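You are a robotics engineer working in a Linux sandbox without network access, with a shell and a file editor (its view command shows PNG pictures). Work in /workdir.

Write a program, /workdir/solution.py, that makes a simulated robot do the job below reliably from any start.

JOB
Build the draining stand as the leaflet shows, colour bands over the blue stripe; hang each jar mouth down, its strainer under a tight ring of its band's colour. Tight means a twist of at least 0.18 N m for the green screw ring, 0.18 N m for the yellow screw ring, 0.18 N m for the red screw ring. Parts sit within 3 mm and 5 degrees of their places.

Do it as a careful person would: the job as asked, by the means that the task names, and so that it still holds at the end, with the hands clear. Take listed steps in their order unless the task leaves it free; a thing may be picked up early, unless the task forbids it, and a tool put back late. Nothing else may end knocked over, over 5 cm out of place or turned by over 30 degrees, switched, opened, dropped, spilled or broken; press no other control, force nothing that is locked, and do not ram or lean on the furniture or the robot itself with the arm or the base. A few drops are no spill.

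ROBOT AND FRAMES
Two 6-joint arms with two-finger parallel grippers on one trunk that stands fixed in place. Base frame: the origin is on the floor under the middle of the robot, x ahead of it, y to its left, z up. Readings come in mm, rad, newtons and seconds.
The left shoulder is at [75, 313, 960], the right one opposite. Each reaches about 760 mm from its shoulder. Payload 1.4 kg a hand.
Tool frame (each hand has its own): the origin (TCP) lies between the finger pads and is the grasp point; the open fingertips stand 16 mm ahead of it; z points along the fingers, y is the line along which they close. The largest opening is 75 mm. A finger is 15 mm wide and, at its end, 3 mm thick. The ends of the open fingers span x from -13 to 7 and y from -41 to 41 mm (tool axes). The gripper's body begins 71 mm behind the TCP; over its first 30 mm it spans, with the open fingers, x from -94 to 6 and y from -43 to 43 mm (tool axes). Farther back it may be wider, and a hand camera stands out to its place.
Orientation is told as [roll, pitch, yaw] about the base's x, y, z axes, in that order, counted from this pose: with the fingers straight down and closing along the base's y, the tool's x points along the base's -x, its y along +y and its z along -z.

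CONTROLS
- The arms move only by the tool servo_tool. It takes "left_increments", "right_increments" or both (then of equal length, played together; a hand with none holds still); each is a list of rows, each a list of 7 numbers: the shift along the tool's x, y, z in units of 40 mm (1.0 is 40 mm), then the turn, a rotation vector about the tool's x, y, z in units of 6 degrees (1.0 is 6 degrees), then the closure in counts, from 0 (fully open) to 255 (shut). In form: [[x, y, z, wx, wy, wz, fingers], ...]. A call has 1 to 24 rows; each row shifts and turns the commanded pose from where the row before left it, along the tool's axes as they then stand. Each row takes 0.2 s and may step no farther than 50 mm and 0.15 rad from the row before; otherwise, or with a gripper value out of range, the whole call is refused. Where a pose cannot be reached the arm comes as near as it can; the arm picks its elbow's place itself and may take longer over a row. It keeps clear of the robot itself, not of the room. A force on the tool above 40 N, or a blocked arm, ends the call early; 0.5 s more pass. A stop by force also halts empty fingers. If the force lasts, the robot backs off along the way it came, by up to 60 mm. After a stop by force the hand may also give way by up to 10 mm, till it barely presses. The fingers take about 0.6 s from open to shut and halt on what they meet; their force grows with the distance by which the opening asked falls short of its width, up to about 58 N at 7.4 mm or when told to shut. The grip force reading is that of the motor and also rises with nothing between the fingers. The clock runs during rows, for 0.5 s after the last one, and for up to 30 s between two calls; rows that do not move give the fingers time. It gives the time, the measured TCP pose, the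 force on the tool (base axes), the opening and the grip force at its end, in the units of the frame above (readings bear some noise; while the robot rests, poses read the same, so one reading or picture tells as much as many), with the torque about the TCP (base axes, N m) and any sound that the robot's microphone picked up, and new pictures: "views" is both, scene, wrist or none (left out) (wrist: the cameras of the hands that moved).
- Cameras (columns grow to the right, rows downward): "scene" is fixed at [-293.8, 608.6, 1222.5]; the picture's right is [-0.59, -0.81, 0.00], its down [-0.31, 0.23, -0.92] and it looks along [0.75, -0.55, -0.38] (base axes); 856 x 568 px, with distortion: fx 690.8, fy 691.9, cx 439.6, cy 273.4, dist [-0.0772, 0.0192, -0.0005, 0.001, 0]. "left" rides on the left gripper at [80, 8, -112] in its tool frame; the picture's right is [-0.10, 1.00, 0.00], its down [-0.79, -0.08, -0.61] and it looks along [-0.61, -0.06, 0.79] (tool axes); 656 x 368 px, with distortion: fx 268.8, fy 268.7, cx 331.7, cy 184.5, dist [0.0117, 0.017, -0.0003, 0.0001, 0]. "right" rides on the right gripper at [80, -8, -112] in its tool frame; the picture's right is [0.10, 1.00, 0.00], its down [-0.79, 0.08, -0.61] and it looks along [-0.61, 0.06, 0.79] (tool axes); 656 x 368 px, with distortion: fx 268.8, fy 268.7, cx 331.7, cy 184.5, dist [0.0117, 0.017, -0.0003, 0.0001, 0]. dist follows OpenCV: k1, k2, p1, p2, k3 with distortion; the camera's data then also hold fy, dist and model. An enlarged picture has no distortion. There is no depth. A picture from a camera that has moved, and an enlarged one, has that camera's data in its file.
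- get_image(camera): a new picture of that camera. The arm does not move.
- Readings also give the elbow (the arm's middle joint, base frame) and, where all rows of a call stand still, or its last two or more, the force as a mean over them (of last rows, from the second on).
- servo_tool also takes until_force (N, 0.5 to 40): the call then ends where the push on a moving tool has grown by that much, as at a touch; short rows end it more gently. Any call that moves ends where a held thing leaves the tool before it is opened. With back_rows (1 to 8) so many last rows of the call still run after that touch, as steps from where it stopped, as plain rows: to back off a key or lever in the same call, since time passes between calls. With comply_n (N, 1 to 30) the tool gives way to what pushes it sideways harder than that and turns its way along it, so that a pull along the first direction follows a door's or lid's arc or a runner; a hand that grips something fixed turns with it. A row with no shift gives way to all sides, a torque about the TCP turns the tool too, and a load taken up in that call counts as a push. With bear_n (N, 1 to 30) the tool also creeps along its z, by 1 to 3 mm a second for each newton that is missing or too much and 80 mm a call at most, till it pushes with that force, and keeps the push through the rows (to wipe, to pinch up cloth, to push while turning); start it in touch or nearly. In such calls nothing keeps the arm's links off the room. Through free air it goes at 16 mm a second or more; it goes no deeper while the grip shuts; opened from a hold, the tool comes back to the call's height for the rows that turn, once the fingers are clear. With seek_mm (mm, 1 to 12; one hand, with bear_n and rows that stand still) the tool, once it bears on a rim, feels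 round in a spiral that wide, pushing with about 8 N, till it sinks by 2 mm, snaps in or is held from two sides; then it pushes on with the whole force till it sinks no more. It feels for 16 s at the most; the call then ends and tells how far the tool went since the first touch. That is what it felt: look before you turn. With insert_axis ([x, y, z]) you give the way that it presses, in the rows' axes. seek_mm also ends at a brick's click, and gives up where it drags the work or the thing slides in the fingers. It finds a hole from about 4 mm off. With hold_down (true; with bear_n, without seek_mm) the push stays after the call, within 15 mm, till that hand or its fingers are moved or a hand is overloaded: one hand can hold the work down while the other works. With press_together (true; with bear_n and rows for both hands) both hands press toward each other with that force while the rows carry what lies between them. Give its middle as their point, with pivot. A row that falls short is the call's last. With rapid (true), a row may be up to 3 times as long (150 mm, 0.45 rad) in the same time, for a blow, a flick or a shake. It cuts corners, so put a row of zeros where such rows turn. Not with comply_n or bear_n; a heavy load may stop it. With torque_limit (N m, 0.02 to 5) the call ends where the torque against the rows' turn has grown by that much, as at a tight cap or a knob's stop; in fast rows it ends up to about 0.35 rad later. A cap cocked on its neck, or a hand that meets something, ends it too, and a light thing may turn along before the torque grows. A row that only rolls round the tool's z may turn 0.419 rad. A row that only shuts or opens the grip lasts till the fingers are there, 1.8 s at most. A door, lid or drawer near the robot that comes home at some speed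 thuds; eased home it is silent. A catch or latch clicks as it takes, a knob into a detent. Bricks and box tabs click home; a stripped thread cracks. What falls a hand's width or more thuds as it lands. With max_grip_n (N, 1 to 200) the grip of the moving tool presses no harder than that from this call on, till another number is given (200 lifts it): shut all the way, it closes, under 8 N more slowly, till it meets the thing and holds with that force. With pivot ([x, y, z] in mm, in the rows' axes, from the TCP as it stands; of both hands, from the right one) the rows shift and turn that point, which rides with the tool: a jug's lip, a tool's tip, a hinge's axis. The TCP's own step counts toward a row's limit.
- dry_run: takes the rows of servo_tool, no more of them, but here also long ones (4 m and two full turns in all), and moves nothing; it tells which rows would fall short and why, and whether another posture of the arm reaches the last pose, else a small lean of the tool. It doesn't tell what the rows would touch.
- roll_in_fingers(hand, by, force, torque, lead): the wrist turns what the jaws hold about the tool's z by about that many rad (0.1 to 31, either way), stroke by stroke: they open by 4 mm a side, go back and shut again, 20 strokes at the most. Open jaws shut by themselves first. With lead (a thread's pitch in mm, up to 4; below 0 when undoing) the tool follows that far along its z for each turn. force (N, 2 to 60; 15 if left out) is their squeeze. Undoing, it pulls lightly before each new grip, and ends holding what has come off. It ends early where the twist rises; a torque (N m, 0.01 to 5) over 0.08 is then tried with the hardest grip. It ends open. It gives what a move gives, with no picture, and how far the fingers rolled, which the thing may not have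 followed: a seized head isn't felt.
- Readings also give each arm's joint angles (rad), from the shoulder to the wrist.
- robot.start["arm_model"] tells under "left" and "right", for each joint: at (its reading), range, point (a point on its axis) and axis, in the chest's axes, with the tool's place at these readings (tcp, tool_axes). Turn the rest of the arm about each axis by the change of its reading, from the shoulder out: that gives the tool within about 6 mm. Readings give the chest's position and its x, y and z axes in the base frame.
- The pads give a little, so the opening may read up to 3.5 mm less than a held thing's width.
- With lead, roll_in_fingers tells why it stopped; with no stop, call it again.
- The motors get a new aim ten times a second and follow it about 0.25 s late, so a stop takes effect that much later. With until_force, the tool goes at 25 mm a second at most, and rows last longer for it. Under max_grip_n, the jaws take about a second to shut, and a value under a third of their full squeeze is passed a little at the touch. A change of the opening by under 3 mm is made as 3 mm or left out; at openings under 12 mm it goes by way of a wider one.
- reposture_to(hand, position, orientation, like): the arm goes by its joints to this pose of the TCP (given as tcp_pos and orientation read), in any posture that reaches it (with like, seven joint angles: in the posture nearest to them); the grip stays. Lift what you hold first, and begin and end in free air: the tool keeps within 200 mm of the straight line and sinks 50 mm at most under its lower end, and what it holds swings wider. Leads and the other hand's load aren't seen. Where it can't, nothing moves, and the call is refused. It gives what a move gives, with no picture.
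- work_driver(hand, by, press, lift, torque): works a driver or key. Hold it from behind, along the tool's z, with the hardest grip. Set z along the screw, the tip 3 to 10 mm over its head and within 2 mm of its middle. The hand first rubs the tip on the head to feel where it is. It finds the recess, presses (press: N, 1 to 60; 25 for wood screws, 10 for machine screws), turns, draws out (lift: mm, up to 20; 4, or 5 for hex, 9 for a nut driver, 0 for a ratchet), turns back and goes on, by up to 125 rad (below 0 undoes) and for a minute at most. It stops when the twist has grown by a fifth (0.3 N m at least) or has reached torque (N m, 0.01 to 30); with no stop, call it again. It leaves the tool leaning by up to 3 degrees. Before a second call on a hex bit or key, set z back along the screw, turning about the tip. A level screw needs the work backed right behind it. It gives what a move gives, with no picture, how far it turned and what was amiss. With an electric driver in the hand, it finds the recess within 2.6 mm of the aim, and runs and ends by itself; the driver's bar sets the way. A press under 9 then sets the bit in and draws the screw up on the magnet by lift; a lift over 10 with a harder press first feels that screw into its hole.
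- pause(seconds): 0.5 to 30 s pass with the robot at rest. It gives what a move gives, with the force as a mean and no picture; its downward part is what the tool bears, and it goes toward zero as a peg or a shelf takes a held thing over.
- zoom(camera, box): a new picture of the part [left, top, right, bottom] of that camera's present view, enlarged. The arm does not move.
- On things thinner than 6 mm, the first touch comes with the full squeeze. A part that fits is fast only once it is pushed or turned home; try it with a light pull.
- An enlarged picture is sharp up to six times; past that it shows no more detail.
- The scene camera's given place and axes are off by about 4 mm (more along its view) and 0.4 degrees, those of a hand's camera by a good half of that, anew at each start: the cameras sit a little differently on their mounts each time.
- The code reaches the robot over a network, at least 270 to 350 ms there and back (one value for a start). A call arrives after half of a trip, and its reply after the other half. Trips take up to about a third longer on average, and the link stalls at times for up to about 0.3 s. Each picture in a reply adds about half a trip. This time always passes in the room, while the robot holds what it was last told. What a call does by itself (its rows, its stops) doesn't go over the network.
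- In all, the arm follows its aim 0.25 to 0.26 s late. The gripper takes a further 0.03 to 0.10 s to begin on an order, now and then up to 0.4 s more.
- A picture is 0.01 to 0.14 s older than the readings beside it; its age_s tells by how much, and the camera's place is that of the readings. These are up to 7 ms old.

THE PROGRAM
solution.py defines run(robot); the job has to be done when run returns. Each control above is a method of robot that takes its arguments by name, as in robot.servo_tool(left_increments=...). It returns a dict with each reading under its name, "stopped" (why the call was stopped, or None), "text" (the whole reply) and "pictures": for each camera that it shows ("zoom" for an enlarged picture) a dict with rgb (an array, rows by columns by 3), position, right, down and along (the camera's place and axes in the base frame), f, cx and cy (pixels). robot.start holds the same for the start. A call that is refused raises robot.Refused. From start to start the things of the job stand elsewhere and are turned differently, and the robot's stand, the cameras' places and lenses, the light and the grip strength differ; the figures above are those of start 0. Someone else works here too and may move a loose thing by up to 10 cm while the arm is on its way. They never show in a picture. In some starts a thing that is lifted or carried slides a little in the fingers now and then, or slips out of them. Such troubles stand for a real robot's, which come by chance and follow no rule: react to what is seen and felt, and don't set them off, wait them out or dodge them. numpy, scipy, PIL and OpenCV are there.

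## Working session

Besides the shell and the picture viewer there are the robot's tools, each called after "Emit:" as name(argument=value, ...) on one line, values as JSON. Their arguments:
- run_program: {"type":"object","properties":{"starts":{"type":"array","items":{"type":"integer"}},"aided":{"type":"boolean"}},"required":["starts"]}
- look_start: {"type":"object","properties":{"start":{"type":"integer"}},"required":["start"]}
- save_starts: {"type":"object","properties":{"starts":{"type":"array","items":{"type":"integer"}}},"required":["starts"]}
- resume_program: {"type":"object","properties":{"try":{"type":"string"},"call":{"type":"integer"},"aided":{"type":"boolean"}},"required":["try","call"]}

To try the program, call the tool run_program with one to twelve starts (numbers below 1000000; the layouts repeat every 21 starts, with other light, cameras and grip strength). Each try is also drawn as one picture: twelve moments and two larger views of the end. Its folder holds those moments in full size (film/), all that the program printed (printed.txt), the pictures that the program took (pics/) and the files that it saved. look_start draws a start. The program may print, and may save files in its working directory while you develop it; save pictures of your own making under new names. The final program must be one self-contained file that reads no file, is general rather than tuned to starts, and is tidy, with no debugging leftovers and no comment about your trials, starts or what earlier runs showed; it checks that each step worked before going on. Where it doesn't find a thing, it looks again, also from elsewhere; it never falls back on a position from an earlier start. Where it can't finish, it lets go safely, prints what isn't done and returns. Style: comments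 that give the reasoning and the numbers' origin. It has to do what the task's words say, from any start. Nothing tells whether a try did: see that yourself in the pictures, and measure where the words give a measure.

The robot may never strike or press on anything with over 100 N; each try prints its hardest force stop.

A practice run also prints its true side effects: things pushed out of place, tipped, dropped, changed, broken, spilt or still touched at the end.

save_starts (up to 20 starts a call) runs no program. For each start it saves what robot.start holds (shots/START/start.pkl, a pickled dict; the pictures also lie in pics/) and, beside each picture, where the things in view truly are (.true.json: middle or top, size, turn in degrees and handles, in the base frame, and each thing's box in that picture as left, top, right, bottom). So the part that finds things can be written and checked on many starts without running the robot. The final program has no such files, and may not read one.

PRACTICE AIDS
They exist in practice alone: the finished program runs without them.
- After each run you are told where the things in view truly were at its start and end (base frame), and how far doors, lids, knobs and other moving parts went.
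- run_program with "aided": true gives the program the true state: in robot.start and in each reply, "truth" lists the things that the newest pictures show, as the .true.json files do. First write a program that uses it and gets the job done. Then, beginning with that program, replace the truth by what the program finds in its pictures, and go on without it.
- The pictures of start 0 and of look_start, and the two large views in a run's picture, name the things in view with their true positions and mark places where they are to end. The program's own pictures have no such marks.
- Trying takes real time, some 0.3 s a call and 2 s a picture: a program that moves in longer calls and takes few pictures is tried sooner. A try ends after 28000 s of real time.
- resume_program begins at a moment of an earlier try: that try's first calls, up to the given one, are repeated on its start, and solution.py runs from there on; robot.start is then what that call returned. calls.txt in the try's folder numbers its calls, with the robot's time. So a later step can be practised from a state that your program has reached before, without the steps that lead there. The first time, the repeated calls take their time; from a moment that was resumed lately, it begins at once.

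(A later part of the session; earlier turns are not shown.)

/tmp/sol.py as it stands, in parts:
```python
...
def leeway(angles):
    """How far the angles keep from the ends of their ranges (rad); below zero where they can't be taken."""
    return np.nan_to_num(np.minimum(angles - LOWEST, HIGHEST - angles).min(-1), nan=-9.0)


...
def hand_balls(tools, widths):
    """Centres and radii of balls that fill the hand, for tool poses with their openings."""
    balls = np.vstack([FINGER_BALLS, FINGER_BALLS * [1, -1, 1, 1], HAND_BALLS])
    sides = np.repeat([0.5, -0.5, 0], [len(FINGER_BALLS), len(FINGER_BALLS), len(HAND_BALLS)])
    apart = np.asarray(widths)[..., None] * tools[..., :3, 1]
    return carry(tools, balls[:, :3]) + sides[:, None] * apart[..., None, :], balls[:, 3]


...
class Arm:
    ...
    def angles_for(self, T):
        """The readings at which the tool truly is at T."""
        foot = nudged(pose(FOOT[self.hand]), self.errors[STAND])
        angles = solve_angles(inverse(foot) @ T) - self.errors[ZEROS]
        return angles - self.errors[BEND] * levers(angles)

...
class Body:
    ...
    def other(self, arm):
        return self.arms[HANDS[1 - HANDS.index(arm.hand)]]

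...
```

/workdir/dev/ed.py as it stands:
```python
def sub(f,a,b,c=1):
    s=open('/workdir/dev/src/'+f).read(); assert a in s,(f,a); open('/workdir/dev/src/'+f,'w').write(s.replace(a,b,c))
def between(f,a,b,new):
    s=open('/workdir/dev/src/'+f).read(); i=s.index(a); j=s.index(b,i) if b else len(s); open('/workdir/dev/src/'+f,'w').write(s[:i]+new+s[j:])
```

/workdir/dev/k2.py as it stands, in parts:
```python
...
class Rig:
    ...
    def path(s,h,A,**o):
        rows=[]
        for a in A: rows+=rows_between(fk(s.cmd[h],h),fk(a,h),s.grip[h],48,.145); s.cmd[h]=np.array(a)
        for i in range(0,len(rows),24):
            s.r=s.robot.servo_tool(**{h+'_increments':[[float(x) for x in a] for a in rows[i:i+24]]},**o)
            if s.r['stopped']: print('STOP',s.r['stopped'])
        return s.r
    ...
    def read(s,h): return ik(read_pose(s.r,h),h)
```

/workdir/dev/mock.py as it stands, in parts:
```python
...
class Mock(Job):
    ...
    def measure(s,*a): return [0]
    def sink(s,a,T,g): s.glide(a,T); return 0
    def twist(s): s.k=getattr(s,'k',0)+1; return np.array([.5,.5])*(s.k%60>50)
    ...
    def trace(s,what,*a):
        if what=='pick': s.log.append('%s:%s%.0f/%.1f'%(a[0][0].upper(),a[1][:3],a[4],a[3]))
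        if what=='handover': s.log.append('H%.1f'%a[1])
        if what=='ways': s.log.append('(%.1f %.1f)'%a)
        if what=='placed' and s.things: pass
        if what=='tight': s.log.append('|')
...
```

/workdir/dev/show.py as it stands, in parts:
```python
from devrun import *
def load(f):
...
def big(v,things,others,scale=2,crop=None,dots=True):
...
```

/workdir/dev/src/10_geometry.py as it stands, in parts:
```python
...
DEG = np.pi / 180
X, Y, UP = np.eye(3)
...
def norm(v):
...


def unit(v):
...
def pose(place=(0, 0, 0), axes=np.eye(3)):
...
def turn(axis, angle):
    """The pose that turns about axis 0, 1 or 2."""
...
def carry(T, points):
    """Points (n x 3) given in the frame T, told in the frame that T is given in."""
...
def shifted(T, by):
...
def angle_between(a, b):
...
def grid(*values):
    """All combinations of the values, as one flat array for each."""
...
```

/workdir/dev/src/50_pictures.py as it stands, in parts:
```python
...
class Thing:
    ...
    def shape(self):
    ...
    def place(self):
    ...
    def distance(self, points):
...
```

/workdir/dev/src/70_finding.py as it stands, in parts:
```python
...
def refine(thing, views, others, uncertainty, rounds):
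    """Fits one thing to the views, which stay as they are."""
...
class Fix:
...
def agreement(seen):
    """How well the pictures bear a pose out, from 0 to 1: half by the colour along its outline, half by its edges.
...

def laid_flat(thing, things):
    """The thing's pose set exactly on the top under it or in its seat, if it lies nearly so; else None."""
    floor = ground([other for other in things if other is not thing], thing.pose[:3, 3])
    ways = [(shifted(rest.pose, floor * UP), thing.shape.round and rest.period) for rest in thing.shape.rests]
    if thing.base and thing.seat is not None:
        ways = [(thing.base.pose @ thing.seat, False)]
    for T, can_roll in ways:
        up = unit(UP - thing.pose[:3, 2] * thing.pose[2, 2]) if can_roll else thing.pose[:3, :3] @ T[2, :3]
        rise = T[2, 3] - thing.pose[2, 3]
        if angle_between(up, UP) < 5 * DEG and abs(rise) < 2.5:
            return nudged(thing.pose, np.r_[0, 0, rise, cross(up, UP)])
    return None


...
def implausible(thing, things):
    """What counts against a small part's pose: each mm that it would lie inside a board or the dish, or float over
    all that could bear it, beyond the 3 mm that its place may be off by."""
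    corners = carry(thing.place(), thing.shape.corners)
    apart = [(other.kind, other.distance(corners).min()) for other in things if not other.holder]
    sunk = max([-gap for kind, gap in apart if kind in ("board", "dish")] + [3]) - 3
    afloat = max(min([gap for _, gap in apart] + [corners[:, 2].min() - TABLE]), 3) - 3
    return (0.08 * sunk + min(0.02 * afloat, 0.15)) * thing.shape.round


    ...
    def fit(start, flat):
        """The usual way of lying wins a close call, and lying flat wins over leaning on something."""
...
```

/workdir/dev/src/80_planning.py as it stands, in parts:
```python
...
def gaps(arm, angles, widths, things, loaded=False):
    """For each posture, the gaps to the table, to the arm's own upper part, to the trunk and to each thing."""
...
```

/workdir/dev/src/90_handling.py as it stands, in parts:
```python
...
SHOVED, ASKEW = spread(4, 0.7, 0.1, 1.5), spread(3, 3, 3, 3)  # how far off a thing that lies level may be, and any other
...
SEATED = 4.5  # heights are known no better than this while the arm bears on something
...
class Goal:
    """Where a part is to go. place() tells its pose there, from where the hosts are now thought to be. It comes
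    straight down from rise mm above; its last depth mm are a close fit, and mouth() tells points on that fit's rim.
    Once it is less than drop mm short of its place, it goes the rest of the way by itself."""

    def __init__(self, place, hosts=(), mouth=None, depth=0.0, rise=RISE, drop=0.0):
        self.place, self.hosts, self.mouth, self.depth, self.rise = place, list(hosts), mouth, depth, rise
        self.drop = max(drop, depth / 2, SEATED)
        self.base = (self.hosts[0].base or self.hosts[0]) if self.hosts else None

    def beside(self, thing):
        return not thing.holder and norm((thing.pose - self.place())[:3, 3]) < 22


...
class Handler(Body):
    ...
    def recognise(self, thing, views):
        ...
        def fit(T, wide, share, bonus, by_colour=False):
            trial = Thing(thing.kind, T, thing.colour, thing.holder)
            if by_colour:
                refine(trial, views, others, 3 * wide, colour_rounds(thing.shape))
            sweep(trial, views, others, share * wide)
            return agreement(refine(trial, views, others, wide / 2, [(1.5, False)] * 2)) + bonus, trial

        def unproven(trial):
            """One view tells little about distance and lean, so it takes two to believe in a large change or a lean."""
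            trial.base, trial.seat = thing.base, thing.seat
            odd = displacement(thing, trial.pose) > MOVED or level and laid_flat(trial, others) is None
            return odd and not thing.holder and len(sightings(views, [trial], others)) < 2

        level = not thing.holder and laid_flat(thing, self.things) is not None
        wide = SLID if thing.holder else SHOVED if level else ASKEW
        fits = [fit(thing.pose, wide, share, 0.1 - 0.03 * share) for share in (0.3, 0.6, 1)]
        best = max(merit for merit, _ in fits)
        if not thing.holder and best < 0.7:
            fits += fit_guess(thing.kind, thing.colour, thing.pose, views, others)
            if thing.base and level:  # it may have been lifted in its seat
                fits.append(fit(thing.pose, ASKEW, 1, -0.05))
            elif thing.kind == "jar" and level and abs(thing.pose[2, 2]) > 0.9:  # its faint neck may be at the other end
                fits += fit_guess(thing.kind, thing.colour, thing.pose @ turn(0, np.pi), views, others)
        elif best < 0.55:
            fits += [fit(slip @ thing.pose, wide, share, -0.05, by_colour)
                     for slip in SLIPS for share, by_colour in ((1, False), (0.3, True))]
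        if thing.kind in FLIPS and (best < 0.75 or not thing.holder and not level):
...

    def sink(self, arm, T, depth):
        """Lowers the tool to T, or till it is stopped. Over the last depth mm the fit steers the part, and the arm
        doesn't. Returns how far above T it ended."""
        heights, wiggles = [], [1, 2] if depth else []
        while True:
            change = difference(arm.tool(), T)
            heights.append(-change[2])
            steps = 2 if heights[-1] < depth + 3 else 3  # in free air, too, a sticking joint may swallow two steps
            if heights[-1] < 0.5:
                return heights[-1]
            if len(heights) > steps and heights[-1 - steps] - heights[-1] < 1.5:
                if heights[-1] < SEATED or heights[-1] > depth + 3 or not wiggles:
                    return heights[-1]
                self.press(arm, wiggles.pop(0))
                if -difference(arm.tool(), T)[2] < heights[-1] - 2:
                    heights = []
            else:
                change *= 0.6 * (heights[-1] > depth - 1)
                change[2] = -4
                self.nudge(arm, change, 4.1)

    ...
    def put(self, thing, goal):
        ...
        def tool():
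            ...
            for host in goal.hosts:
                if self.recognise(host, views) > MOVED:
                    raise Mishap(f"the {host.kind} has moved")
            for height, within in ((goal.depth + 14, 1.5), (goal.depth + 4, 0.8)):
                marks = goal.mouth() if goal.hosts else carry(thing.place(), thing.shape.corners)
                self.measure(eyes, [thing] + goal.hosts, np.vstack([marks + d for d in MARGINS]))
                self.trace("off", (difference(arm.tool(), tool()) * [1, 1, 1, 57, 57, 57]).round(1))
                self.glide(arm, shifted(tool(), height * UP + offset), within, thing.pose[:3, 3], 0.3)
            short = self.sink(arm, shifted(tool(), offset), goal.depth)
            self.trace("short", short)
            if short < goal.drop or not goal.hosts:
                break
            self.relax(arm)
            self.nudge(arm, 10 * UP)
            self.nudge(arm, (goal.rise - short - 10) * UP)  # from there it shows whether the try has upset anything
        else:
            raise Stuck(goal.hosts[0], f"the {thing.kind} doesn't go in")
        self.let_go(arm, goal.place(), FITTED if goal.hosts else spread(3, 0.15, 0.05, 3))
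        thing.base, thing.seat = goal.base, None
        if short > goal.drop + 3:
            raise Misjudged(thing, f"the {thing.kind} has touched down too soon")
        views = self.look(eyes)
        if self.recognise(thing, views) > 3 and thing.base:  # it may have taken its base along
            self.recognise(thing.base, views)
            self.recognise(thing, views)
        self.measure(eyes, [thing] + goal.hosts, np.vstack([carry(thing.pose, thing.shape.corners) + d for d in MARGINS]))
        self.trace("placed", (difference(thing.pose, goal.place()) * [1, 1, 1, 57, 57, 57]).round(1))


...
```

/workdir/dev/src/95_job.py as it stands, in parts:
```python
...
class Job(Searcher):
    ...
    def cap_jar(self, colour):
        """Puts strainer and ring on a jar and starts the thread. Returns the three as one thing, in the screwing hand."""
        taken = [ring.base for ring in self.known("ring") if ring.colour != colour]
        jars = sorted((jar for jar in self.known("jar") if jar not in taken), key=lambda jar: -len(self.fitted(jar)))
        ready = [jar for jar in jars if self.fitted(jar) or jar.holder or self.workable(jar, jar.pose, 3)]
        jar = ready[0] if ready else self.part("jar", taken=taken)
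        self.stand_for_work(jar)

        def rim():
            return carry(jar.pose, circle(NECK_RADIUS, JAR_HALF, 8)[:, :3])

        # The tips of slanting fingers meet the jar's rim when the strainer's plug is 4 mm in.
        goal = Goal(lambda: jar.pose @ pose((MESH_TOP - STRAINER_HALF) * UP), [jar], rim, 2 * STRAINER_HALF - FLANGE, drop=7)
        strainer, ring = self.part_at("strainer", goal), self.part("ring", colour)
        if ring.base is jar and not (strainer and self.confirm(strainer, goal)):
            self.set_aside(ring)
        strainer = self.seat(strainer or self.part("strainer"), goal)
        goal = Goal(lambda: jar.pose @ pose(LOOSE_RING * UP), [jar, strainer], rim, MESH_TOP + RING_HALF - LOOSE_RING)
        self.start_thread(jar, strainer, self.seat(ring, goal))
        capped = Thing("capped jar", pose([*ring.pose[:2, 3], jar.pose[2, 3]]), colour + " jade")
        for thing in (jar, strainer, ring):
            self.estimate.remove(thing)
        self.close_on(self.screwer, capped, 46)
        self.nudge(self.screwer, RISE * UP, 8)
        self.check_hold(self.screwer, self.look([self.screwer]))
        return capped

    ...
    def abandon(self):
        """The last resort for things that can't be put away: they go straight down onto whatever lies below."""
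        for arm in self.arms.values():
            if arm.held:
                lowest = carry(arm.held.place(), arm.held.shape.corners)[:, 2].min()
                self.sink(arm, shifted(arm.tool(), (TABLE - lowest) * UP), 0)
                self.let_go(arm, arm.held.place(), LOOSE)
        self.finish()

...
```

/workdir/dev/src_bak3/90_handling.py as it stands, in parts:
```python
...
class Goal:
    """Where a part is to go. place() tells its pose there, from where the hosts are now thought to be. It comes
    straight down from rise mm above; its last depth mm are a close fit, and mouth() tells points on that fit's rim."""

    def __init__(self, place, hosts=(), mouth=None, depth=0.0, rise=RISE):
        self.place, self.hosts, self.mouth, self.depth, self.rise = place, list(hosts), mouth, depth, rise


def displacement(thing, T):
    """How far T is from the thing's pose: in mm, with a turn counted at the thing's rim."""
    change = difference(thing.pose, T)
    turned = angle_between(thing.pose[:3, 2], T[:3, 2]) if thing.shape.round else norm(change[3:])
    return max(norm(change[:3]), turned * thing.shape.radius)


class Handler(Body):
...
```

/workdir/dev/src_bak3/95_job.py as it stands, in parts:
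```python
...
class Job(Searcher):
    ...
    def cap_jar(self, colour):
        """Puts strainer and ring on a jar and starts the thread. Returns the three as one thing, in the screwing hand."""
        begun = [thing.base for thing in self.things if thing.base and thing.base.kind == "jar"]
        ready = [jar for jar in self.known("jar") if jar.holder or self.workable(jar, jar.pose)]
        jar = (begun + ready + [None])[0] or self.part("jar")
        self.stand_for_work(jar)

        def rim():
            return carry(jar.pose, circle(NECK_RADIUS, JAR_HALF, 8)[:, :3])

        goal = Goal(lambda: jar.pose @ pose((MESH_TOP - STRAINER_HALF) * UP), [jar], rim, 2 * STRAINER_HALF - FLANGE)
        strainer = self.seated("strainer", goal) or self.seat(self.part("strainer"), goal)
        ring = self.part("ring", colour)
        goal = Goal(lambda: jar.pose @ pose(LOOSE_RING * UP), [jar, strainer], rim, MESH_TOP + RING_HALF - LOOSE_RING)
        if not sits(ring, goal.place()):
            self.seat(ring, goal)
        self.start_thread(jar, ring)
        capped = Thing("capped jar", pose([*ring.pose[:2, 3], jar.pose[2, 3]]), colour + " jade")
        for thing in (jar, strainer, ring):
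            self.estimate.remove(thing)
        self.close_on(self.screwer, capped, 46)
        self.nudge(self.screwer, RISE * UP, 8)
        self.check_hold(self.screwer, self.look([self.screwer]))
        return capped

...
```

```bash
cd /workdir/dev; cp -r src src_bak6; (timeout 280 python t_r.py '029_start24/r*' '029_start42/r*' '029_start47/r*' '028_start12/r*' > /tmp/before.txt 2>&1); cat /tmp/before.txt
python - <<'E'
from ed import *
sub('src/70_finding.py','''    """What counts against a small part's pose: each mm that it would lie inside a board or the dish, or float over
    all that could bear it, beyond the 3 mm that its place may be off by."""
    corners = carry(thing.place(), thing.shape.corners)
    apart = [(other.kind, other.distance(corners).min()) for other in things if not other.holder]
    sunk = max([-gap for kind, gap in apart if kind in ("board", "dish")] + [3]) - 3
    afloat = max(min([gap for _, gap in apart] + [corners[:, 2].min() - TABLE]), 3) - 3
    return (0.08 * sunk + min(0.02 * afloat, 0.15)) * thing.shape.round
''','''    """What counts against the pose of a small part that isn't held: each mm that it would lie inside the table, a board
    or the dish, or float over all that could bear it, beyond the 3 mm that its place may be off by."""
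    corners = carry(thing.place(), thing.shape.corners)
    apart = [(other.kind, other.distance(corners).min()) for other in things if not other.holder]
    apart.append(("table", corners[:, 2].min() - TABLE))
    sunk = max([-gap for kind, gap in apart if kind in ("table", "board", "dish")] + [3]) - 3
    afloat = max(min(gap for _, gap in apart), 3) - 3
    return (0.08 * sunk + min(0.02 * afloat, 0.15)) * (thing.shape.round and not thing.holder)
''')
sub('src/70_finding.py','''def laid_flat(thing, things):
    """The thing's pose set exactly on the top under it or in its seat, if it lies nearly so; else None."""''','''def laid_flat(thing, things, lean=5 * DEG, height=2.5):
    """The thing's pose set exactly on the top under it or in its seat, if it lies as nearly so as that; else None."""''')
sub('src/70_finding.py','if angle_between(up, UP) < 5 * DEG and abs(rise) < 2.5:','if angle_between(up, UP) < lean and abs(rise) < height:')
sub('src/90_handling.py','''            return agreement(refine(trial, views, others, wide / 2, [(1.5, False)] * 2)) + bonus, trial
''','''            seen = refine(trial, views, others, wide / 2, [(1.5, False)] * 2)
            return agreement(seen) - implausible(trial, others) + bonus, trial
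''')
sub('src/90_handling.py','''        best = max(merit for merit, _ in fits)
        if not thing.holder and best < 0.7:
''','''        flat = None if thing.holder or level else laid_flat(thing, self.things, 15 * DEG, 10)
        if flat is not None:  # a slight lean may have been an error of sight
            fits.append(fit(flat, SHOVED, 1, 0.07))
        best = max(merit for merit, _ in fits)
        if not thing.holder and best < 0.7:
''')
sub('src/90_handling.py','''    straight down from rise mm above; its last depth mm are a close fit, and mouth() tells points on that fit's rim.
    Once it is less than drop mm short of its place, it goes the rest of the way by itself."""

    def __init__(self, place, hosts=(), mouth=None, depth=0.0, rise=RISE, drop=0.0):
        self.place, self.hosts, self.mouth, self.depth, self.rise = place, list(hosts), mouth, depth, rise
        self.drop = max(drop, depth / 2, SEATED)
        self.base = (self.hosts[0].base or self.hosts[0]) if self.hosts else None
''','''    straight down from rise mm above; its last depth mm are a close fit, and mouth() tells points on that fit's rim."""

    def __init__(self, place, hosts=(), mouth=None, depth=0.0, rise=RISE):
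        self.place, self.hosts, self.mouth, self.depth, self.rise = place, list(hosts), mouth, depth, rise
        self.base = (self.hosts[0].base or self.hosts[0]) if self.hosts else None

    def near_enough(self, tool, width):
        """The height from which a part can't be pushed farther in: as its height is known no better, or as the finger
        tips meet a host by then, which they do beside a strainer. It has to have entered the fit, though."""
        centres, radii = hand_balls(shifted(tool, np.arange(self.depth - 3)[:, None] * UP), width)
        blocked = max([(host.distance(centres) < radii).any(-1).sum() for host in self.hosts], default=0)
        return max(SEATED, blocked + 2)
''')
sub('src/90_handling.py','''    def sink(self, arm, T, depth):
        """Lowers the tool to T, or till it is stopped. Over the last depth mm the fit steers the part, and the arm
        doesn't. Returns how far above T it ended."""''','''    def sink(self, arm, T, depth=0.0, near_enough=SEATED):
        """Lowers the tool to T, or till it is stopped. Over the last depth mm the fit steers the part, and the arm
        doesn't. Returns how far above T it ended."""''')
sub('src/90_handling.py','if heights[-1] < SEATED or heights[-1] > depth + 3 or not wiggles:','if heights[-1] < near_enough or heights[-1] > depth + 3 or not wiggles:')
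sub('src/90_handling.py','''            short = self.sink(arm, shifted(tool(), offset), goal.depth)
            self.trace("short", short)
            if short < goal.drop or not goal.hosts:
                break
''','''            near_enough = goal.near_enough(tool(), arm.width)
            short = self.sink(arm, shifted(tool(), offset), goal.depth, near_enough)
            self.trace("short", short, near_enough)
            if short < max(near_enough, goal.depth / 2) or not goal.hosts:  # it goes the rest of the way by itself
                break
''')
sub('src/90_handling.py','        if short > goal.drop + 3:\n','        if not goal.hosts and short > SEATED + 3:\n')
sub('src/95_job.py','''        # The tips of slanting fingers meet the jar's rim when the strainer's plug is 4 mm in.
        goal = Goal(lambda: jar.pose @ pose((MESH_TOP - STRAINER_HALF) * UP), [jar], rim, 2 * STRAINER_HALF - FLANGE, drop=7)
''','''        goal = Goal(lambda: jar.pose @ pose((MESH_TOP - STRAINER_HALF) * UP), [jar], rim, 2 * STRAINER_HALF - FLANGE)
''')
sub('src/95_job.py','self.sink(arm, shifted(arm.tool(), (TABLE - lowest) * UP), 0)','self.sink(arm, shifted(arm.tool(), (TABLE - lowest) * UP))')
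sub('mock.py','def sink(s,a,T,g):','def sink(s,a,T,g=0,n=0):')
E
grep -n "\.drop\|def shifted" -A1 src/*.py; (timeout 280 python t_r.py '029_start24/r*' '029_start42/r*' '029_start47/r*' '028_start12/r*' > /tmp/after.txt 2>&1); cat /tmp/after.txt
```

```text
029_start24/r0467str.pkl  2 LOST 0.16 [ 1.  1.  0. -0.  0.  0.]
029_start24/r0581jar.pkl  2 12 0.53 [-2. 11.  0.  0. -0.  0.]
029_start24/r0581rin.pkl  2 12 0.87 [  2. -11.  -0.  -0.   0.   2.]
029_start24/r0842jar.pkl  2 17 0.55 [14. -5. -8. -4. -1.  2.]
029_start24/r0948jar.pkl  2 LOST 0.31 [  8. -19.   8.  -8.  -8.  -1.]
029_start24/r0957jar.pkl  2 LOST 0.29 [ -4. -17.   0.   0.  -0.   0.]
029_start42/r0060jar.pkl held 1 23 0.60 [-11.  -0.  20.  -0.  -0.  -1.]
029_start42/r0085jar.pkl  1 11 0.44 [11. -1.  0.  0. -0. -0.]
029_start42/r0850str.pkl  1 10 0.90 [10. -2.  0.  0.  0. -0.]
028_start12/r0340jar.pkl  2 9 0.67 [-6.  6. -0.  0. -0.  0.]
028_start12/r0340rin.pkl  2 8 0.75 [ 6. -5. -0. -2. -1. -0.]
028_start12/r0791str.pkl  2 LOST 0.17 [ 1.  0.  0.  0. -0.  0.]
028_start12/r0825str.pkl held 1 62 0.72 [   2.    1.    7.  -89. -153.   -9.]
028_start12/r0859str.pkl held 2 62 0.69 [  3.  -1.   2.  90. 153.  10.]
028_start12/r0882str.pkl held 2 62 0.51 [  3.  -1.   2.  89. 152.  13.]
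028_start12/r0909str.pkl held 2 62 0.56 [   3.   -1.    3.  -90. -153.  -13.]
028_start12/r0935str.pkl held 2 63 0.59 [  2.  -1.   3.  91. 155.  14.]
028_start12/r1020str.pkl held 2 62 0.57 [   3.   -1.    2.  -90. -153.  -15.]
028_start12/r1046str.pkl held 2 61 0.63 [   0.   -1.    5.  -88. -150.  -25.]
028_start12/r1072str.pkl held 2 62 0.62 [  -1.   -1.    6.  -89. -151.  -26.]
028_start12/r1097str.pkl held 2 63 0.60 [  -9.    0.   -7.  -85. -103.  118.]
366 52s
src/10_geometry.py:75:def shifted(T, by):
src/10_geometry.py-76-    T = T.copy()
--
src/90_handling.py:59:        self.drop = max(drop, depth / 2, SEATED)
src/90_handling.py-60-        self.base = (self.hosts[0].base or self.hosts[0]) if self.hosts else None
--
src/90_handling.py:444:            if short < goal.drop or not goal.hosts:
src/90_handling.py-445-                break
--
src/90_handling.py:453:        if short > goal.drop + 3:
src/90_handling.py-454-            raise Misjudged(thing, f"the {thing.kind} has touched down too soon")
029_start24/r0467str.pkl  2 LOST 0.16 [ 1.  1.  0. -0.  0.  0.]
029_start24/r0581jar.pkl  2 12 0.53 [-2. 11.  0.  0. -0.  0.]
029_start24/r0581rin.pkl  2 12 0.87 [  2. -11.  -0.  -0.   0.   2.]
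029_start24/r0842jar.pkl  2 17 0.55 [14. -5. -8. -4. -1.  2.]
029_start24/r0948jar.pkl  2 LOST 0.31 [  8. -19.   8.  -8.  -8.  -1.]
029_start24/r0957jar.pkl  2 LOST 0.29 [ -4. -17.   0.   0.  -0.   0.]
029_start42/r0060jar.pkl held 1 23 0.60 [-11.  -0.  20.  -0.  -0.  -1.]
029_start42/r0085jar.pkl  1 11 0.44 [11. -1.  0.  0. -0. -0.]
029_start42/r0850str.pkl  1 10 0.90 [10. -2.  0.  0.  0. -0.]
028_start12/r0340jar.pkl  2 9 0.67 [-6.  6. -0.  0. -0.  0.]
028_start12/r0340rin.pkl  2 8 0.75 [ 6. -5. -0. -2. -1. -0.]
028_start12/r0791str.pkl  2 LOST 0.17 [ 1.  0.  0.  0. -0.  0.]
028_start12/r0825str.pkl held 1 62 0.72 [   2.    1.    7.  -89. -153.   -9.]
028_start12/r0859str.pkl held 2 62 0.69 [  3.  -1.   2.  90. 153.  10.]
028_start12/r0882str.pkl held 2 62 0.51 [  3.  -1.   2.  89. 152.  13.]
028_start12/r0909str.pkl held 2 62 0.56 [   3.   -1.    3.  -90. -153.  -13.]
028_start12/r0935str.pkl held 2 63 0.59 [  2.  -1.   3.  91. 155.  14.]
028_start12/r1020str.pkl held 2 62 0.57 [   3.   -1.    2.  -90. -153.  -15.]
028_start12/r1046str.pkl held 2 61 0.63 [   0.   -1.    5.  -88. -150.  -25.]
028_start12/r1072str.pkl held 2 62 0.62 [  -1.   -1.    6.  -89. -151.  -26.]
028_start12/r1097str.pkl held 2 63 0.60 [  -9.    0.   -7.  -85. -103.  118.]
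366 56sTraceback (most recent call last):
  File "<stdin>", line 2, in <module>
  File "/workdir/dev/ed.py", line 2, in sub
    s=open('/workdir/dev/src/'+f).read(); assert a in s,(f,a); open('/workdir/dev/src/'+f,'w').write(s.replace(a,b,c))
      ~~~~^^^^^^^^^^^^^^^^^^^^^^^
FileNotFoundError: [Errno 2] No such file or directory: '/workdir/dev/src/src/70_finding.py'
```

```bash
cd /workdir/dev; python - <<'E'
from ed import *
sub('70_finding.py','''    """What counts against a small part's pose: each mm that it would lie inside a board or the dish, or float over
    all that could bear it, beyond the 3 mm that its place may be off by."""
    corners = carry(thing.place(), thing.shape.corners)
    apart = [(other.kind, other.distance(corners).min()) for other in things if not other.holder]
    sunk = max([-gap for kind, gap in apart if kind in ("board", "dish")] + [3]) - 3
    afloat = max(min([gap for _, gap in apart] + [corners[:, 2].min() - TABLE]), 3) - 3
    return (0.08 * sunk + min(0.02 * afloat, 0.15)) * thing.shape.round
''','''    """What counts against the pose of a small part that isn't held: each mm that it would lie inside the table, a board
    or the dish, or float over all that could bear it, beyond the 3 mm that its place may be off by."""
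    corners = carry(thing.place(), thing.shape.corners)
    apart = [(other.kind, other.distance(corners).min()) for other in things if not other.holder]
    apart.append(("table", corners[:, 2].min() - TABLE))
    sunk = max([-gap for kind, gap in apart if kind in ("table", "board", "dish")] + [3]) - 3
    afloat = max(min(gap for _, gap in apart), 3) - 3
    return (0.08 * sunk + min(0.02 * afloat, 0.15)) * (thing.shape.round and not thing.holder)
''')
sub('70_finding.py','''def laid_flat(thing, things):
    """The thing's pose set exactly on the top under it or in its seat, if it lies nearly so; else None."""''','''def laid_flat(thing, things, lean=5 * DEG, height=2.5):
    """The thing's pose set exactly on the top under it or in its seat, if it lies as nearly so as that; else None."""''')
sub('70_finding.py','if angle_between(up, UP) < 5 * DEG and abs(rise) < 2.5:','if angle_between(up, UP) < lean and abs(rise) < height:')
sub('90_handling.py','''            return agreement(refine(trial, views, others, wide / 2, [(1.5, False)] * 2)) + bonus, trial
''','''            seen = refine(trial, views, others, wide / 2, [(1.5, False)] * 2)
            return agreement(seen) - implausible(trial, others) + bonus, trial
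''')
sub('90_handling.py','''        best = max(merit for merit, _ in fits)
        if not thing.holder and best < 0.7:
''','''        flat = None if thing.holder or level else laid_flat(thing, self.things, 15 * DEG, 10)
        if flat is not None:  # a slight lean may have been an error of sight
            fits.append(fit(flat, SHOVED, 1, 0.07))
        best = max(merit for merit, _ in fits)
        if not thing.holder and best < 0.7:
''')
sub('90_handling.py','''    straight down from rise mm above; its last depth mm are a close fit, and mouth() tells points on that fit's rim.
    Once it is less than drop mm short of its place, it goes the rest of the way by itself."""

    def __init__(self, place, hosts=(), mouth=None, depth=0.0, rise=RISE, drop=0.0):
        self.place, self.hosts, self.mouth, self.depth, self.rise = place, list(hosts), mouth, depth, rise
        self.drop = max(drop, depth / 2, SEATED)
        self.base = (self.hosts[0].base or self.hosts[0]) if self.hosts else None
''','''    straight down from rise mm above; its last depth mm are a close fit, and mouth() tells points on that fit's rim."""

    def __init__(self, place, hosts=(), mouth=None, depth=0.0, rise=RISE):
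        self.place, self.hosts, self.mouth, self.depth, self.rise = place, list(hosts), mouth, depth, rise
        self.base = (self.hosts[0].base or self.hosts[0]) if self.hosts else None

    def near_enough(self, tool, width):
        """The height below which it is no use to push a part farther in: its height is known no better, or the finger
        tips meet a host by then, as they do beside a strainer. It has to have entered the fit, though."""
        centres, radii = hand_balls(shifted(tool, np.arange(self.depth - 3)[:, None] * UP), width)
        blocked = max([(host.distance(centres) < radii).any(-1).sum() for host in self.hosts], default=0)
        return max(SEATED, blocked + 2)
''')
sub('90_handling.py','''    def sink(self, arm, T, depth):
''','''    def sink(self, arm, T, depth=0.0, near_enough=SEATED):
''')
sub('90_handling.py','if heights[-1] < SEATED or heights[-1] > depth + 3 or not wiggles:','if heights[-1] < near_enough or heights[-1] > depth + 3 or not wiggles:')
sub('90_handling.py','''            short = self.sink(arm, shifted(tool(), offset), goal.depth)
            self.trace("short", short)
            if short < goal.drop or not goal.hosts:
                break
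''','''            near_enough = goal.near_enough(tool(), arm.width)
            short = self.sink(arm, shifted(tool(), offset), goal.depth, near_enough)
            self.trace("short", short, near_enough)
            if short < max(near_enough, goal.depth / 2) or not goal.hosts:  # it goes the rest of the way by itself
                break
''')
sub('90_handling.py','        if short > goal.drop + 3:\n','        if not goal.hosts and short > SEATED + 3:\n')
sub('95_job.py','''        # The tips of slanting fingers meet the jar's rim when the strainer's plug is 4 mm in.
        goal = Goal(lambda: jar.pose @ pose((MESH_TOP - STRAINER_HALF) * UP), [jar], rim, 2 * STRAINER_HALF - FLANGE, drop=7)
''','''        goal = Goal(lambda: jar.pose @ pose((MESH_TOP - STRAINER_HALF) * UP), [jar], rim, 2 * STRAINER_HALF - FLANGE)
''')
sub('95_job.py','self.sink(arm, shifted(arm.tool(), (TABLE - lowest) * UP), 0)','self.sink(arm, shifted(arm.tool(), (TABLE - lowest) * UP))')
s=open('mock.py').read().replace('def sink(s,a,T,g):','def sink(s,a,T,g=0,n=0):'); open('mock.py','w').write(s)
E
grep -n "\.drop" src/*.py; cat src/10_geometry.py | sed -n 60,104p; (timeout 280 python t_r.py '029_start24/r*' '029_start42/r*' '029_start47/r*' '028_start12/r*' > /tmp/after.txt 2>&1); diff /tmp/before.txt /tmp/after.txt
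```

```text
def inverse(T):
    R = np.swapaxes(T[..., :3, :3], -1, -2)
    return pose(-(R @ T[..., :3, 3:])[..., 0], R)


def carry(T, points):
    """Points (n x 3) given in the frame T, told in the frame that T is given in."""
    return points @ np.swapaxes(T[..., :3, :3], -1, -2) + T[..., None, :3, 3]


def local(T, points):
    """The reverse of carry, for one pose."""
    return (points - T[:3, 3]) @ T[:3, :3]


def shifted(T, by):
    T = T.copy()
    T[..., :3, 3] += by
    return T


def nudged(T, change):
    """T shifted by change[:3] and turned about its own origin by change[3:], both in the outer axes."""
    return pose(T[..., :3, 3] + change[..., :3], rotation(change[..., 3:]) @ T[..., :3, :3])


def difference(A, B):
    """The change that takes A to B."""
    turned = rotation_vector(B[..., :3, :3] @ np.swapaxes(A[..., :3, :3], -1, -2))
    return np.concatenate([B[..., :3, 3] - A[..., :3, 3], turned], -1)


def angle_between(a, b):
    return np.arctan2(norm(cross(a, b)), (a * b).sum(-1))


def swung(T, axis):
    """T turned about its origin by the least angle that lays its z along the given axis."""
    return nudged(T, np.r_[0, 0, 0, unit(cross(T[:3, 2], axis)) * angle_between(T[:3, 2], axis)])


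def grid(*values):
    """All combinations of the values, as one flat array for each."""
    return [g.ravel() for g in np.meshgrid(*[np.asarray(v, float) for v in values], indexing="ij")]

4,6c4,11
< 029_start24/r0842jar.pkl  2 17 0.55 [14. -5. -8. -4. -1.  2.]
< 029_start24/r0948jar.pkl  2 LOST 0.31 [  8. -19.   8.  -8.  -8.  -1.]
< 029_start24/r0957jar.pkl  2 LOST 0.29 [ -4. -17.   0.   0.  -0.   0.]
---
> 029_start24/r0842jar.pkl  2 12 0.46 [12.  0.  0. -0.  0. -0.]
> 029_start24/r0851jar.pkl  2 10 0.54 [-2.  6.  8.  4.  1. -0.]
> 029_start24/r0873jar.pkl  2 11 0.58 [-3.  6.  8.  1.  2. -1.]
> 029_start24/r0897jar.pkl  2 10 0.57 [-1.  5.  9. -0. -0.  0.]
> 029_start24/r0922jar.pkl  2 8 0.58 [-2.  4.  6. -0. -0. -0.]
> 029_start24/r0948jar.pkl  2 LOST 0.24 [ 4. -0.  6. -0. -0.  0.]
> 029_start24/r0957jar.pkl  2 LOST 0.22 [ 2.  1.  6. -0. -0.  0.]
> 029_start42/r0039jar.pkl  2 10 0.52 [-4.  8.  4. -0. -0.  0.]
12a18
> 028_start12/r0811str.pkl  2 61 0.81 [  0.  -3. -13. 173.  -0.   3.]
22c28
< 366 52s
---
> 366 57s
```

```bash
cd /workdir/dev; python - <<'E'
from ed import *
sub('90_handling.py','''        centres, radii = hand_balls(shifted(tool, np.arange(self.depth - 3)[:, None] * UP), width)
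''','''        centres, radii = hand_balls(pose(np.outer(np.arange(self.depth - 3), UP)) @ tool, width)
''')
E
sed -n 1,32p /workdir/runs/029_start42/say.txt | cut -c1-330; grep -n -B12 -A22 "XX draw_in" /workdir/runs/029_start42/say.txt | cut -c1-200
```

```text
[20 56s] stock [('dish', 'whi', [545, 87, 735]), ('bar', 'woo', [519, 487, 765]), ('ring', 'gre', [346, 224, 743]), ('ring', 'yel', [415, 381, 753]), ('ring', 'red', [505, 378, 753]), ('leg', 'woo', [603, 314, 785]), ('leg', 'woo', [605, 374, 785]), ('jar', 'jad', [652, -260, 796]), ('stra', 'ste', [434, -224, 752]), ('stra', 's
[20 56s] >> look_closer 
[20 56s] >> views_of   
[26 96s] seek jar 0.50 [429.  69. 786.] [(0.5, array([429.,  68., 786.]))]
[26 96s] >> views_of   
[32 118s] seek jar 0.41 [651. -46. 763.] [(0.43, array([652., -55., 759.]))]
[32 118s] >> clear_site
[32 118s] saved 0032_clear_site
[32 118s] >> pick left jar jar
[32 118s] pick left jar 38.0 3.1973430737620583 53.60033477309253
[39 138s] recognise jar [652. -55. 759.] merit 0.50 [-1.8 -0.3 -0.2 -0.9 -0.  -0.5]
[42 141s] measure l:jar 281 6% (0.0 -2.3 c7) r:jar 284 1% (0.2 1.0 c7)  wob [ 0.7 -0.6  0.   0.  -0.  -0.1] [-0.7  0.6 -0.1 -0.   0.1  0.2]
[55 160s] recognise jar held merit 0.70 [ 0.3  0.9 -1.7  0.4  7.   0.6]
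[55 160s] >> put jar 
[60 174s] recognise jar held merit 0.60 [-10.7  -0.3  19.9  -0.5  -0.2  -0.7]
[60 174s] XX put Mishap('the jar has slid in the fingers')
[60 174s] >> recover the jar has slid in the fingers
[63 179s] >> clear_site
[63 179s] saved 0063_clear_site
[63 179s] >> stow left
[63 179s] >> put jar 
[67 191s] recognise jar held merit 0.68 [-0.  -0.1 -0.6 -0.2 -0.1 -0.2]
[69 193s] measure l:jar 173 24% (0.5 0.1 c5)  wob [0. 0. 0. 0. 0. 0.]
[69 193s] off [ -2.6   1.4 -61.2   0.9   0.6   0.1]
[73 198s] measure l:jar 166 33% (1.0 0.0 c24)  wob [0. 0. 0. 0. 0. 0.]
[73 198s] off [ -0.7   0.5 -13.6   0.6  -0.3   0.2]
[79 206s] short -1.206241896443089
[85 212s] recognise jar [440. 600. 786.] merit 0.44 [11.3 -1.5  0.1  0.  -0.  -0.2]
[87 214s] measure l:jar 189 30% (0.1 2.1 c10)  wob [ 0.   0.1  0.3 -0.   0.2  0. ]
[87 214s] placed [-11.1   5.4   0.   -0.    0.    0.2]
[87 214s] >> put leg 
[87 214s] >> pick left leg leg
240-[797 1279s] recognise jar held merit 0.76 [ 0.8  0.1 -0.6 -0.  -0.5  0.1]
241-[799 1280s] measure r:jar 195 58% (0.0 -0.5 c0)  wob [0. 0. 0. 0. 0. 0.]
242-[799 1280s] off [  2.2   6.4 -61.4  -0.   -0.7   0.2]
243-[807 1290s] measure r:jar 195 56% (0.0 -0.1 c0)  wob [0. 0. 0. 0. 0. 0.]
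244-[807 1290s] off [  2.4   1.2 -11.8   0.2  -0.4  -0.3]
245-[809 1293s] short 0.15938372397170042
246-[815 1299s] recognise jar [ 440. -195.  796.] merit 0.70 [-1.1 -2.  -0.2 -0.   0.   0. ]
247-[817 1301s] measure r:jar 240 50% (0.0 0.4 c2)  wob [ 0.  -0.   0.2  0.1  0.  -0. ]
248-[817 1301s] placed [ 1.2  1.5  0.   0.   0.  -0. ]
249-[817 1301s] >> put strainer 
250-[817 1301s] ways inf inf
251-[817 1301s] >> draw_in strainer
252:[817 1301s] XX draw_in Misjudged('the strainer is out of reach')
253-[817 1301s] >> recover the strainer is out of reach
254-[821 1309s] >> find_again strainer
255-[821 1309s] >> hunt strainer steel  
256-[821 1309s] >> views_of  
257-[829 1325s] >> views_of   
258-[836 1340s] seek strainer 0.83 [ 784. -379.  739.] [(0.87, array([ 784., -379.,  739.]))]
259-[836 1340s] >> hang_jar green
260-[836 1340s] saved 0836_hang_jar
261-[836 1340s] >> cap_jar green
262-[836 1340s] >> put strainer 
263-[836 1340s] ways inf inf
264-[836 1340s] >> draw_in strainer
265-[840 1347s] recognise strainer [ 784. -379.  742.] merit 0.95 [-2.1  1.9 -0.2  0.  -0.  -0.1]
266-[850 1365s] recognise strainer [ 704. -368.  742.] merit 0.90 [ 9.8 -1.6 -0.   0.  -0.  -0. ]
267-[850 1365s] >> pick right strainer strainer
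268-[850 1365s] pick right strainer 38 0.930844691461896 48.00000000000019
269-[854 1372s] recognise strainer [ 714. -370.  742.] merit 0.97 [-1.1  2.5 -0.1  0.  -0.   0.1]
270-[856 1374s] measure r:stra 96 70% (0.0 0.7 c0)  wob [-0.  -0.   0.1  0.  -0.  -0. ]
271-[869 1392s] recognise strainer held merit 0.93 [ 0.2 -0.  -0.   0.  -0.6 -0.1]
272-[875 1406s] recognise strainer held merit 0.81 [-0.1 -0.2  0.6 -0.1 -0.4 -0.1]
273-[875 1406s] recognise jar [ 439. -197.  796.] merit 0.70 [-0.3 -1.6  0.   0.  -0.  -0. ]
274-[878 1408s] measure r:stra 16 100% (0.1 -0.1 c0) r:jar 141 28% (0.1 0.2 c4) l:stra 60 42% (0.1 -0.4 c0) l:jar 259 25% (0.3 1.9 c32)  wob [ 0.2 -0.2 -0.3  0.1 -0.  -0. ] [-0.2  0.2 -0.  -0.2  0.1 -
```

```bash
cd /workdir/dev; cat src/20_kinematics.py; sed -n 1,109p src/40_arm.py
```

```text
# ----------------------------------------------------------------------------------------------------------------
# The arm in closed form. The lengths and ranges are those of robot.start["arm_model"]; the six angles are counted
# so that both arms share one formula (all zero: upper arm, forearm and tool point straight up).
# ----------------------------------------------------------------------------------------------------------------

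HANDS = ("left", "right")
FOOT = {"left": np.array([60.0, 300.0, 960.0]), "right": np.array([60.0, -300.0, 960.0])}
SHOULDER, UPPER_ARM, FOREARM, WRIST, TOOL = (20, 0, 0), 264.0, (-60, 0, 245), 74.0, (44, 0, 166.3)
# The ranges, less a margin. The elbow stays 20 degrees short of stretched, where it would lose its hold on the reach.
LOWEST = np.array([-120, -85, 34, -85, -82, -115]) * DEG
HIGHEST = np.array([120, 115, 170, 85, 82, 115]) * DEG


def links(angles):
    """The frames of upper arm, forearm, wrist and tool, from the arm's foot."""
    a = np.moveaxis(angles, -1, 0)
    upper = turn(2, a[0]) @ pose(SHOULDER) @ turn(1, a[1])
    fore = upper @ pose(UPPER_ARM * UP) @ turn(1, a[2])
    wrist = fore @ pose(FOREARM) @ turn(1, a[3])
    return upper, fore, wrist, wrist @ pose(WRIST * UP) @ turn(0, a[4]) @ turn(2, a[5]) @ pose(TOOL)


def solve_angles(T):
    """The elbow-up angles that put the tool at T (from the foot); not-a-number where it is out of reach."""
    centre = T[..., :3, 3] - T[..., :3, :3] @ np.array(TOOL)
    heading = np.arctan2(centre[..., 1], centre[..., 0])
    M = turn(2, -heading) @ T
    pitch = np.arctan2(M[..., 0, 2], M[..., 2, 2]) % (2 * np.pi)
    out = norm(centre[..., :2]) - SHOULDER[0] - WRIST * np.sin(pitch)
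    up = centre[..., 2] - WRIST * np.cos(pitch)
    fore = norm(FOREARM)
    cosine = (out ** 2 + up ** 2 - UPPER_ARM ** 2 - fore ** 2) / (2 * UPPER_ARM * fore)
    bend = np.arccos(np.where(np.abs(cosine) < 1, cosine, np.nan))
    lift = np.arctan2(out, up) - np.arctan2(fore * np.sin(bend), UPPER_ARM + fore * cosine)
    elbow = bend + np.arctan2(-FOREARM[0], FOREARM[2])
    return np.stack([heading, lift, elbow, pitch - lift - elbow, -np.arcsin(np.clip(M[..., 1, 2], -1, 1)),
                     np.arctan2(M[..., 1, 0], M[..., 1, 1])], -1)


def leeway(angles):
    """How far the angles keep from the ends of their ranges (rad); below zero where they can't be taken."""
    return np.nan_to_num(np.minimum(angles - LOWEST, HIGHEST - angles).min(-1), nan=-9.0)


def levers(angles):
    """The lever (m) that the hand's weight has about each joint."""
    upper, fore, wrist, tool = links(angles)
    hand = carry(tool, np.array([[-40.0, 0, -120]]))[..., 0, :]
    joints = [(upper, 1), (fore, 1), (wrist, 1), (wrist @ pose(WRIST * UP), 0)]
    arms = [cross(F[..., :3, k], hand - F[..., :3, 3])[..., 2] / -1000 for F, k in joints]
    return np.stack([0 * arms[0], *arms, 0 * arms[0]], -1)


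def read_pose(reply, hand):
    return pose(reply[hand + "_tcp_pos"], Rotation.from_euler("xyz", reply[hand + "_orientation"]).as_matrix() @ DOWN)


def read_angles(reply, hand):
    return solve_angles(shifted(read_pose(reply, hand), -FOOT[hand]))


# ----------------------------------------------------------------------------------------------------------------
# Where the hands truly are. The readings come from the motors, so they miss the joints' zero errors, how the arm
# stands on its foot, how it bends under its own weight and the play in its gears. The pictures tell these.
# ----------------------------------------------------------------------------------------------------------------

ZEROS, STAND, MOUNT, BEND = slice(0, 6), slice(6, 12), slice(12, 18), slice(18, 24)
# What to expect of them, and within how much: the hand is 2 to 6 degrees and some mm off, the camera's mount 2 mm
# and 0.2 degrees. The bend is in rad for each metre of the hand's lever; light wrists give most.
USUAL_ERRORS = np.r_[np.zeros(18), np.array([0, 1.6, -0.6, 4.7, 8.5, 0]) * DEG]
ERROR_SPREAD = np.r_[np.array([0.7, 1, 1, 3, 2.5, 4]) * DEG, 10, 6, 8, np.array([0.4, 1.2, 0.3]) * DEG,
                     2.2, 2.2, 2.2, [0.25 * DEG] * 3, np.array([0.01, 0.6, 0.7, 1, 2.5, 0.01]) * DEG]
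PLAY = np.array([0.1, 0.02, 0.02, 0.0, 0.05, 0.05]) * DEG  # how far each link trails its motor
STICKING = np.array([0.12, 0.25, 0.1, 0.1, 0.14, 0.13]) * DEG  # how far each motor trails its aim
STIFFNESS = np.array([80, 90, 90, 9, 10, 10.0])  # N m for each rad by which a motor is kept from its aim
WOBBLE_SPREAD = np.r_[[0.6] * 3, [0.12 * DEG] * 3]  # what all of this leaves unexplained in any one posture


class Arm:
    """What is known of one arm: its errors, what it was last told and what it last read."""

    def __init__(self, hand, start):
        self.hand, self.errors = hand, USUAL_ERRORS.copy()
        self.angles = read_angles(start, hand)
        self.aim = self.angles.copy()
        self.closure, self.width = 0.0, start[hand + "_grip_width"]
        self.first_picture = start["pictures"][hand]
        self.lens = inverse(read_pose(start, hand)) @ camera_pose(self.first_picture)
        self.held, self.held_width = None, 0.0
        self.white = np.zeros(3)
        self.wobble = np.zeros(6)
        self.shyness = 0.0  # mm that it keeps from the robot beyond the usual, as it has been held back before
        self.force, self.torque = np.zeros(3), np.zeros(3)

    def frames(self, angles, errors=None):
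        """Where the links truly are at these readings."""
        e = self.errors if errors is None else errors
        foot = nudged(pose(FOOT[self.hand]), e[..., STAND])
        return [foot @ F for F in links(angles + e[..., ZEROS] + e[..., BEND] * levers(angles))]

    def tool_at(self, angles):
        return self.frames(angles)[3]

    def angles_for(self, T):
        """The readings at which the tool truly is at T."""
        foot = nudged(pose(FOOT[self.hand]), self.errors[STAND])
        angles = solve_angles(inverse(foot) @ T) - self.errors[ZEROS]
        return angles - self.errors[BEND] * levers(angles)

    def link_angles(self):
        """The readings, less the play: a link trails its motor on the side away from where the motor pulls."""
        return self.angles - PLAY * np.tanh((self.aim - self.angles) / 0.002)

    def tool(self):
        return nudged(self.tool_at(self.link_angles()), self.wobble)

    def holding(self):
        """Whether the fingers are shut on the width that they should be; their pads give by up to 3.5 mm."""
        return self.closure == 255 and self.held_width - 4.5 < self.width < self.held_width + 3

    def balls(self, angles, width, loaded=False):
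        """Centres and radii of balls that fill the arm, from the shoulder out, then its hand and what that holds."""
        *frames, tool = self.frames(angles)
        sets = [(carry(F, balls[:, :3]), balls[:, 3]) for F, balls in zip(frames, LINK_BALLS)] + [hand_balls(tool, width)]
        if loaded and self.held:
            points = carry(self.held.pose, self.held.shape.filling())
            sets.append((carry(tool, points), np.ones(len(points))))
        return np.concatenate([centres for centres, _ in sets], -2), np.concatenate([radii for _, radii in sets])


def lead_for(angles, force, point=(0, 0, 0)):
    """How far beyond the angles the aims must lie for a point of the tool to push with this force (N) and no other."""
    ahead = (links(angles[..., None, :] + 1e-3 * np.eye(6))[3] - links(angles)[3][..., None, :, :]) @ np.r_[point, 1]
    return (ahead[..., :3] * force[..., None, :]).sum(-1) / STIFFNESS


class Stance:
    """An arm at the moment of a picture, with the wobble that it had just then."""

    def __init__(self, arm):
        self.arm, self.angles, self.width = arm, arm.link_angles(), arm.width
        self.wobble = np.zeros(6)
        self.balls = arm.balls(self.angles, self.width)
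        self.own_hand = hand_shape(self.width, 3.0)
        self.update()

    def update(self):
        """Works out the tool's pose, and how it changes with the arm's errors and the wobble."""
        step = 1e-5
        errors = self.arm.errors + np.vstack([np.zeros(len(ERROR_SPREAD)), step * np.eye(len(ERROR_SPREAD))])
        tools = nudged(self.arm.frames(self.angles, errors)[3], self.wobble)
        cameras = tools @ self.arm.lens @ nudged(np.eye(4), errors[:, MOUNT])
        self.tool, self.camera = tools[0], cameras[0]
        self.tool_slope = np.c_[difference(tools[0], tools[1:]).T / step, np.eye(6)]
        self.camera_slope = np.c_[difference(cameras[0], cameras[1:]).T / step,
                                  moved_to(self.camera[:3, 3] - self.tool[:3, 3])]


def moved_to(lever):
    """Turns a small change of pose at one point of a body into that at the point lever away from it."""
    M = np.eye(6)
    M[:3, 3:] = cross(np.eye(3), lever).T
    return M


def camera_pose(picture):
    axes = Rotation.from_matrix(np.array([picture["right"], picture["down"], picture["along"]]).T).as_matrix()
    return pose(picture["position"], axes)
```

```bash
cd /workdir/dev; cat > /tmp/t2.py <<'E'
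import sys; sys.path.insert(0,'/workdir/dev')
from t_j import *
for f in ['029_start42/m0817.pkl','029_start42/r0840str.pkl']+sorted(x[14:] for x in glob.glob('/workdir/runs/028_start42/m004*.pkl')+glob.glob('/workdir/runs/029_start31/m004*.pkl')):
    views,things,est,table=load('/workdir/runs/'+f)
    thing=max(est.all('strainer'),key=lambda t:t.pose[0,3]); arm=est.arms['right']
    outward = (thing.pose[:3, 3] - FOOT[arm.hand]) * [1, 1, 0]
    pull = -unit(outward) * np.clip(norm(outward) - 650, 30, 90)
    side, tilt = grid((-90, 90), np.arange(40, 76, 2))
    axes = turn(2, np.arctan2(outward[1], outward[0])) @ turn(1, np.pi - tilt * DEG) @ turn(2, side * DEG)
    tools=pose([*thing.pose[:2, 3], carry(thing.pose, thing.shape.corners)[:, 2].max()]) @ axes @ pose((-2, 0, -16))
    L,R=[],[]
    for offset in (0 * UP, pull, RISE * UP, pull + RISE * UP):
        angles = arm.angles_for(shifted(tools, offset))
        R.append(gaps(arm, np.nan_to_num(angles), 0, [t for t in est.things if t is not thing]).min(-1)); L.append(leeway(angles)/DEG)
    L,R=np.min(L,0),np.min(R,0)
    print(f,thing.pose[:3,3].round(),norm(outward).round())
    print('  ',[(int(s),int(t),round(l,1),round(r,1)) for s,t,l,r in zip(side,tilt,L.tolist(),R.tolist()) if l>-6 and r>-3])
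E
python /tmp/t2.py
```

```text
029_start42/m0817.pkl [ 789. -376.  741.] 732.0
   [(-90, 58, -2.3, 2.6), (-90, 60, 2.0, -0.5)]
029_start42/r0840str.pkl [ 784. -379.  742.] 728.0
   [(-90, 56, -1.2, 5.7), (-90, 58, 3.3, 2.6), (-90, 60, 6.7, -0.5)]
028_start42/m0042.pkl [ 788. -376.  742.] 732.0
   []
029_start31/m0047.pkl [ 748. -363.  742.] 691.0
   [(-90, 42, 2.3, 10.5), (-90, 44, 9.2, 10.5), (-90, 46, 14.0, 10.4), (-90, 48, 18.0, 10.4), (-90, 50, 21.3, 10.3), (-90, 52, 23.0, 10.3), (-90, 54, 22.8, 8.9), (-90, 56, 22.7, 5.9), (-90, 58, 22.6, 3.6), (-90, 60, 22.4, 3.0), (-90, 62, 22.3, 2.6), (-90, 64, 22.1, 2.3), (-90, 66, 22.0, -0.1), (90, 42, 3.3, 10.5), (90, 44, 10.0, 10.5), (90, 46, 14.7, 10.4), (90, 48, 18.6, 10.4), (90, 50, 21.9, 10.3), (90, 52, 24.8, 10.3), (90, 54, 27.3, 8.7), (90, 56, 29.4, 1.3)]
```

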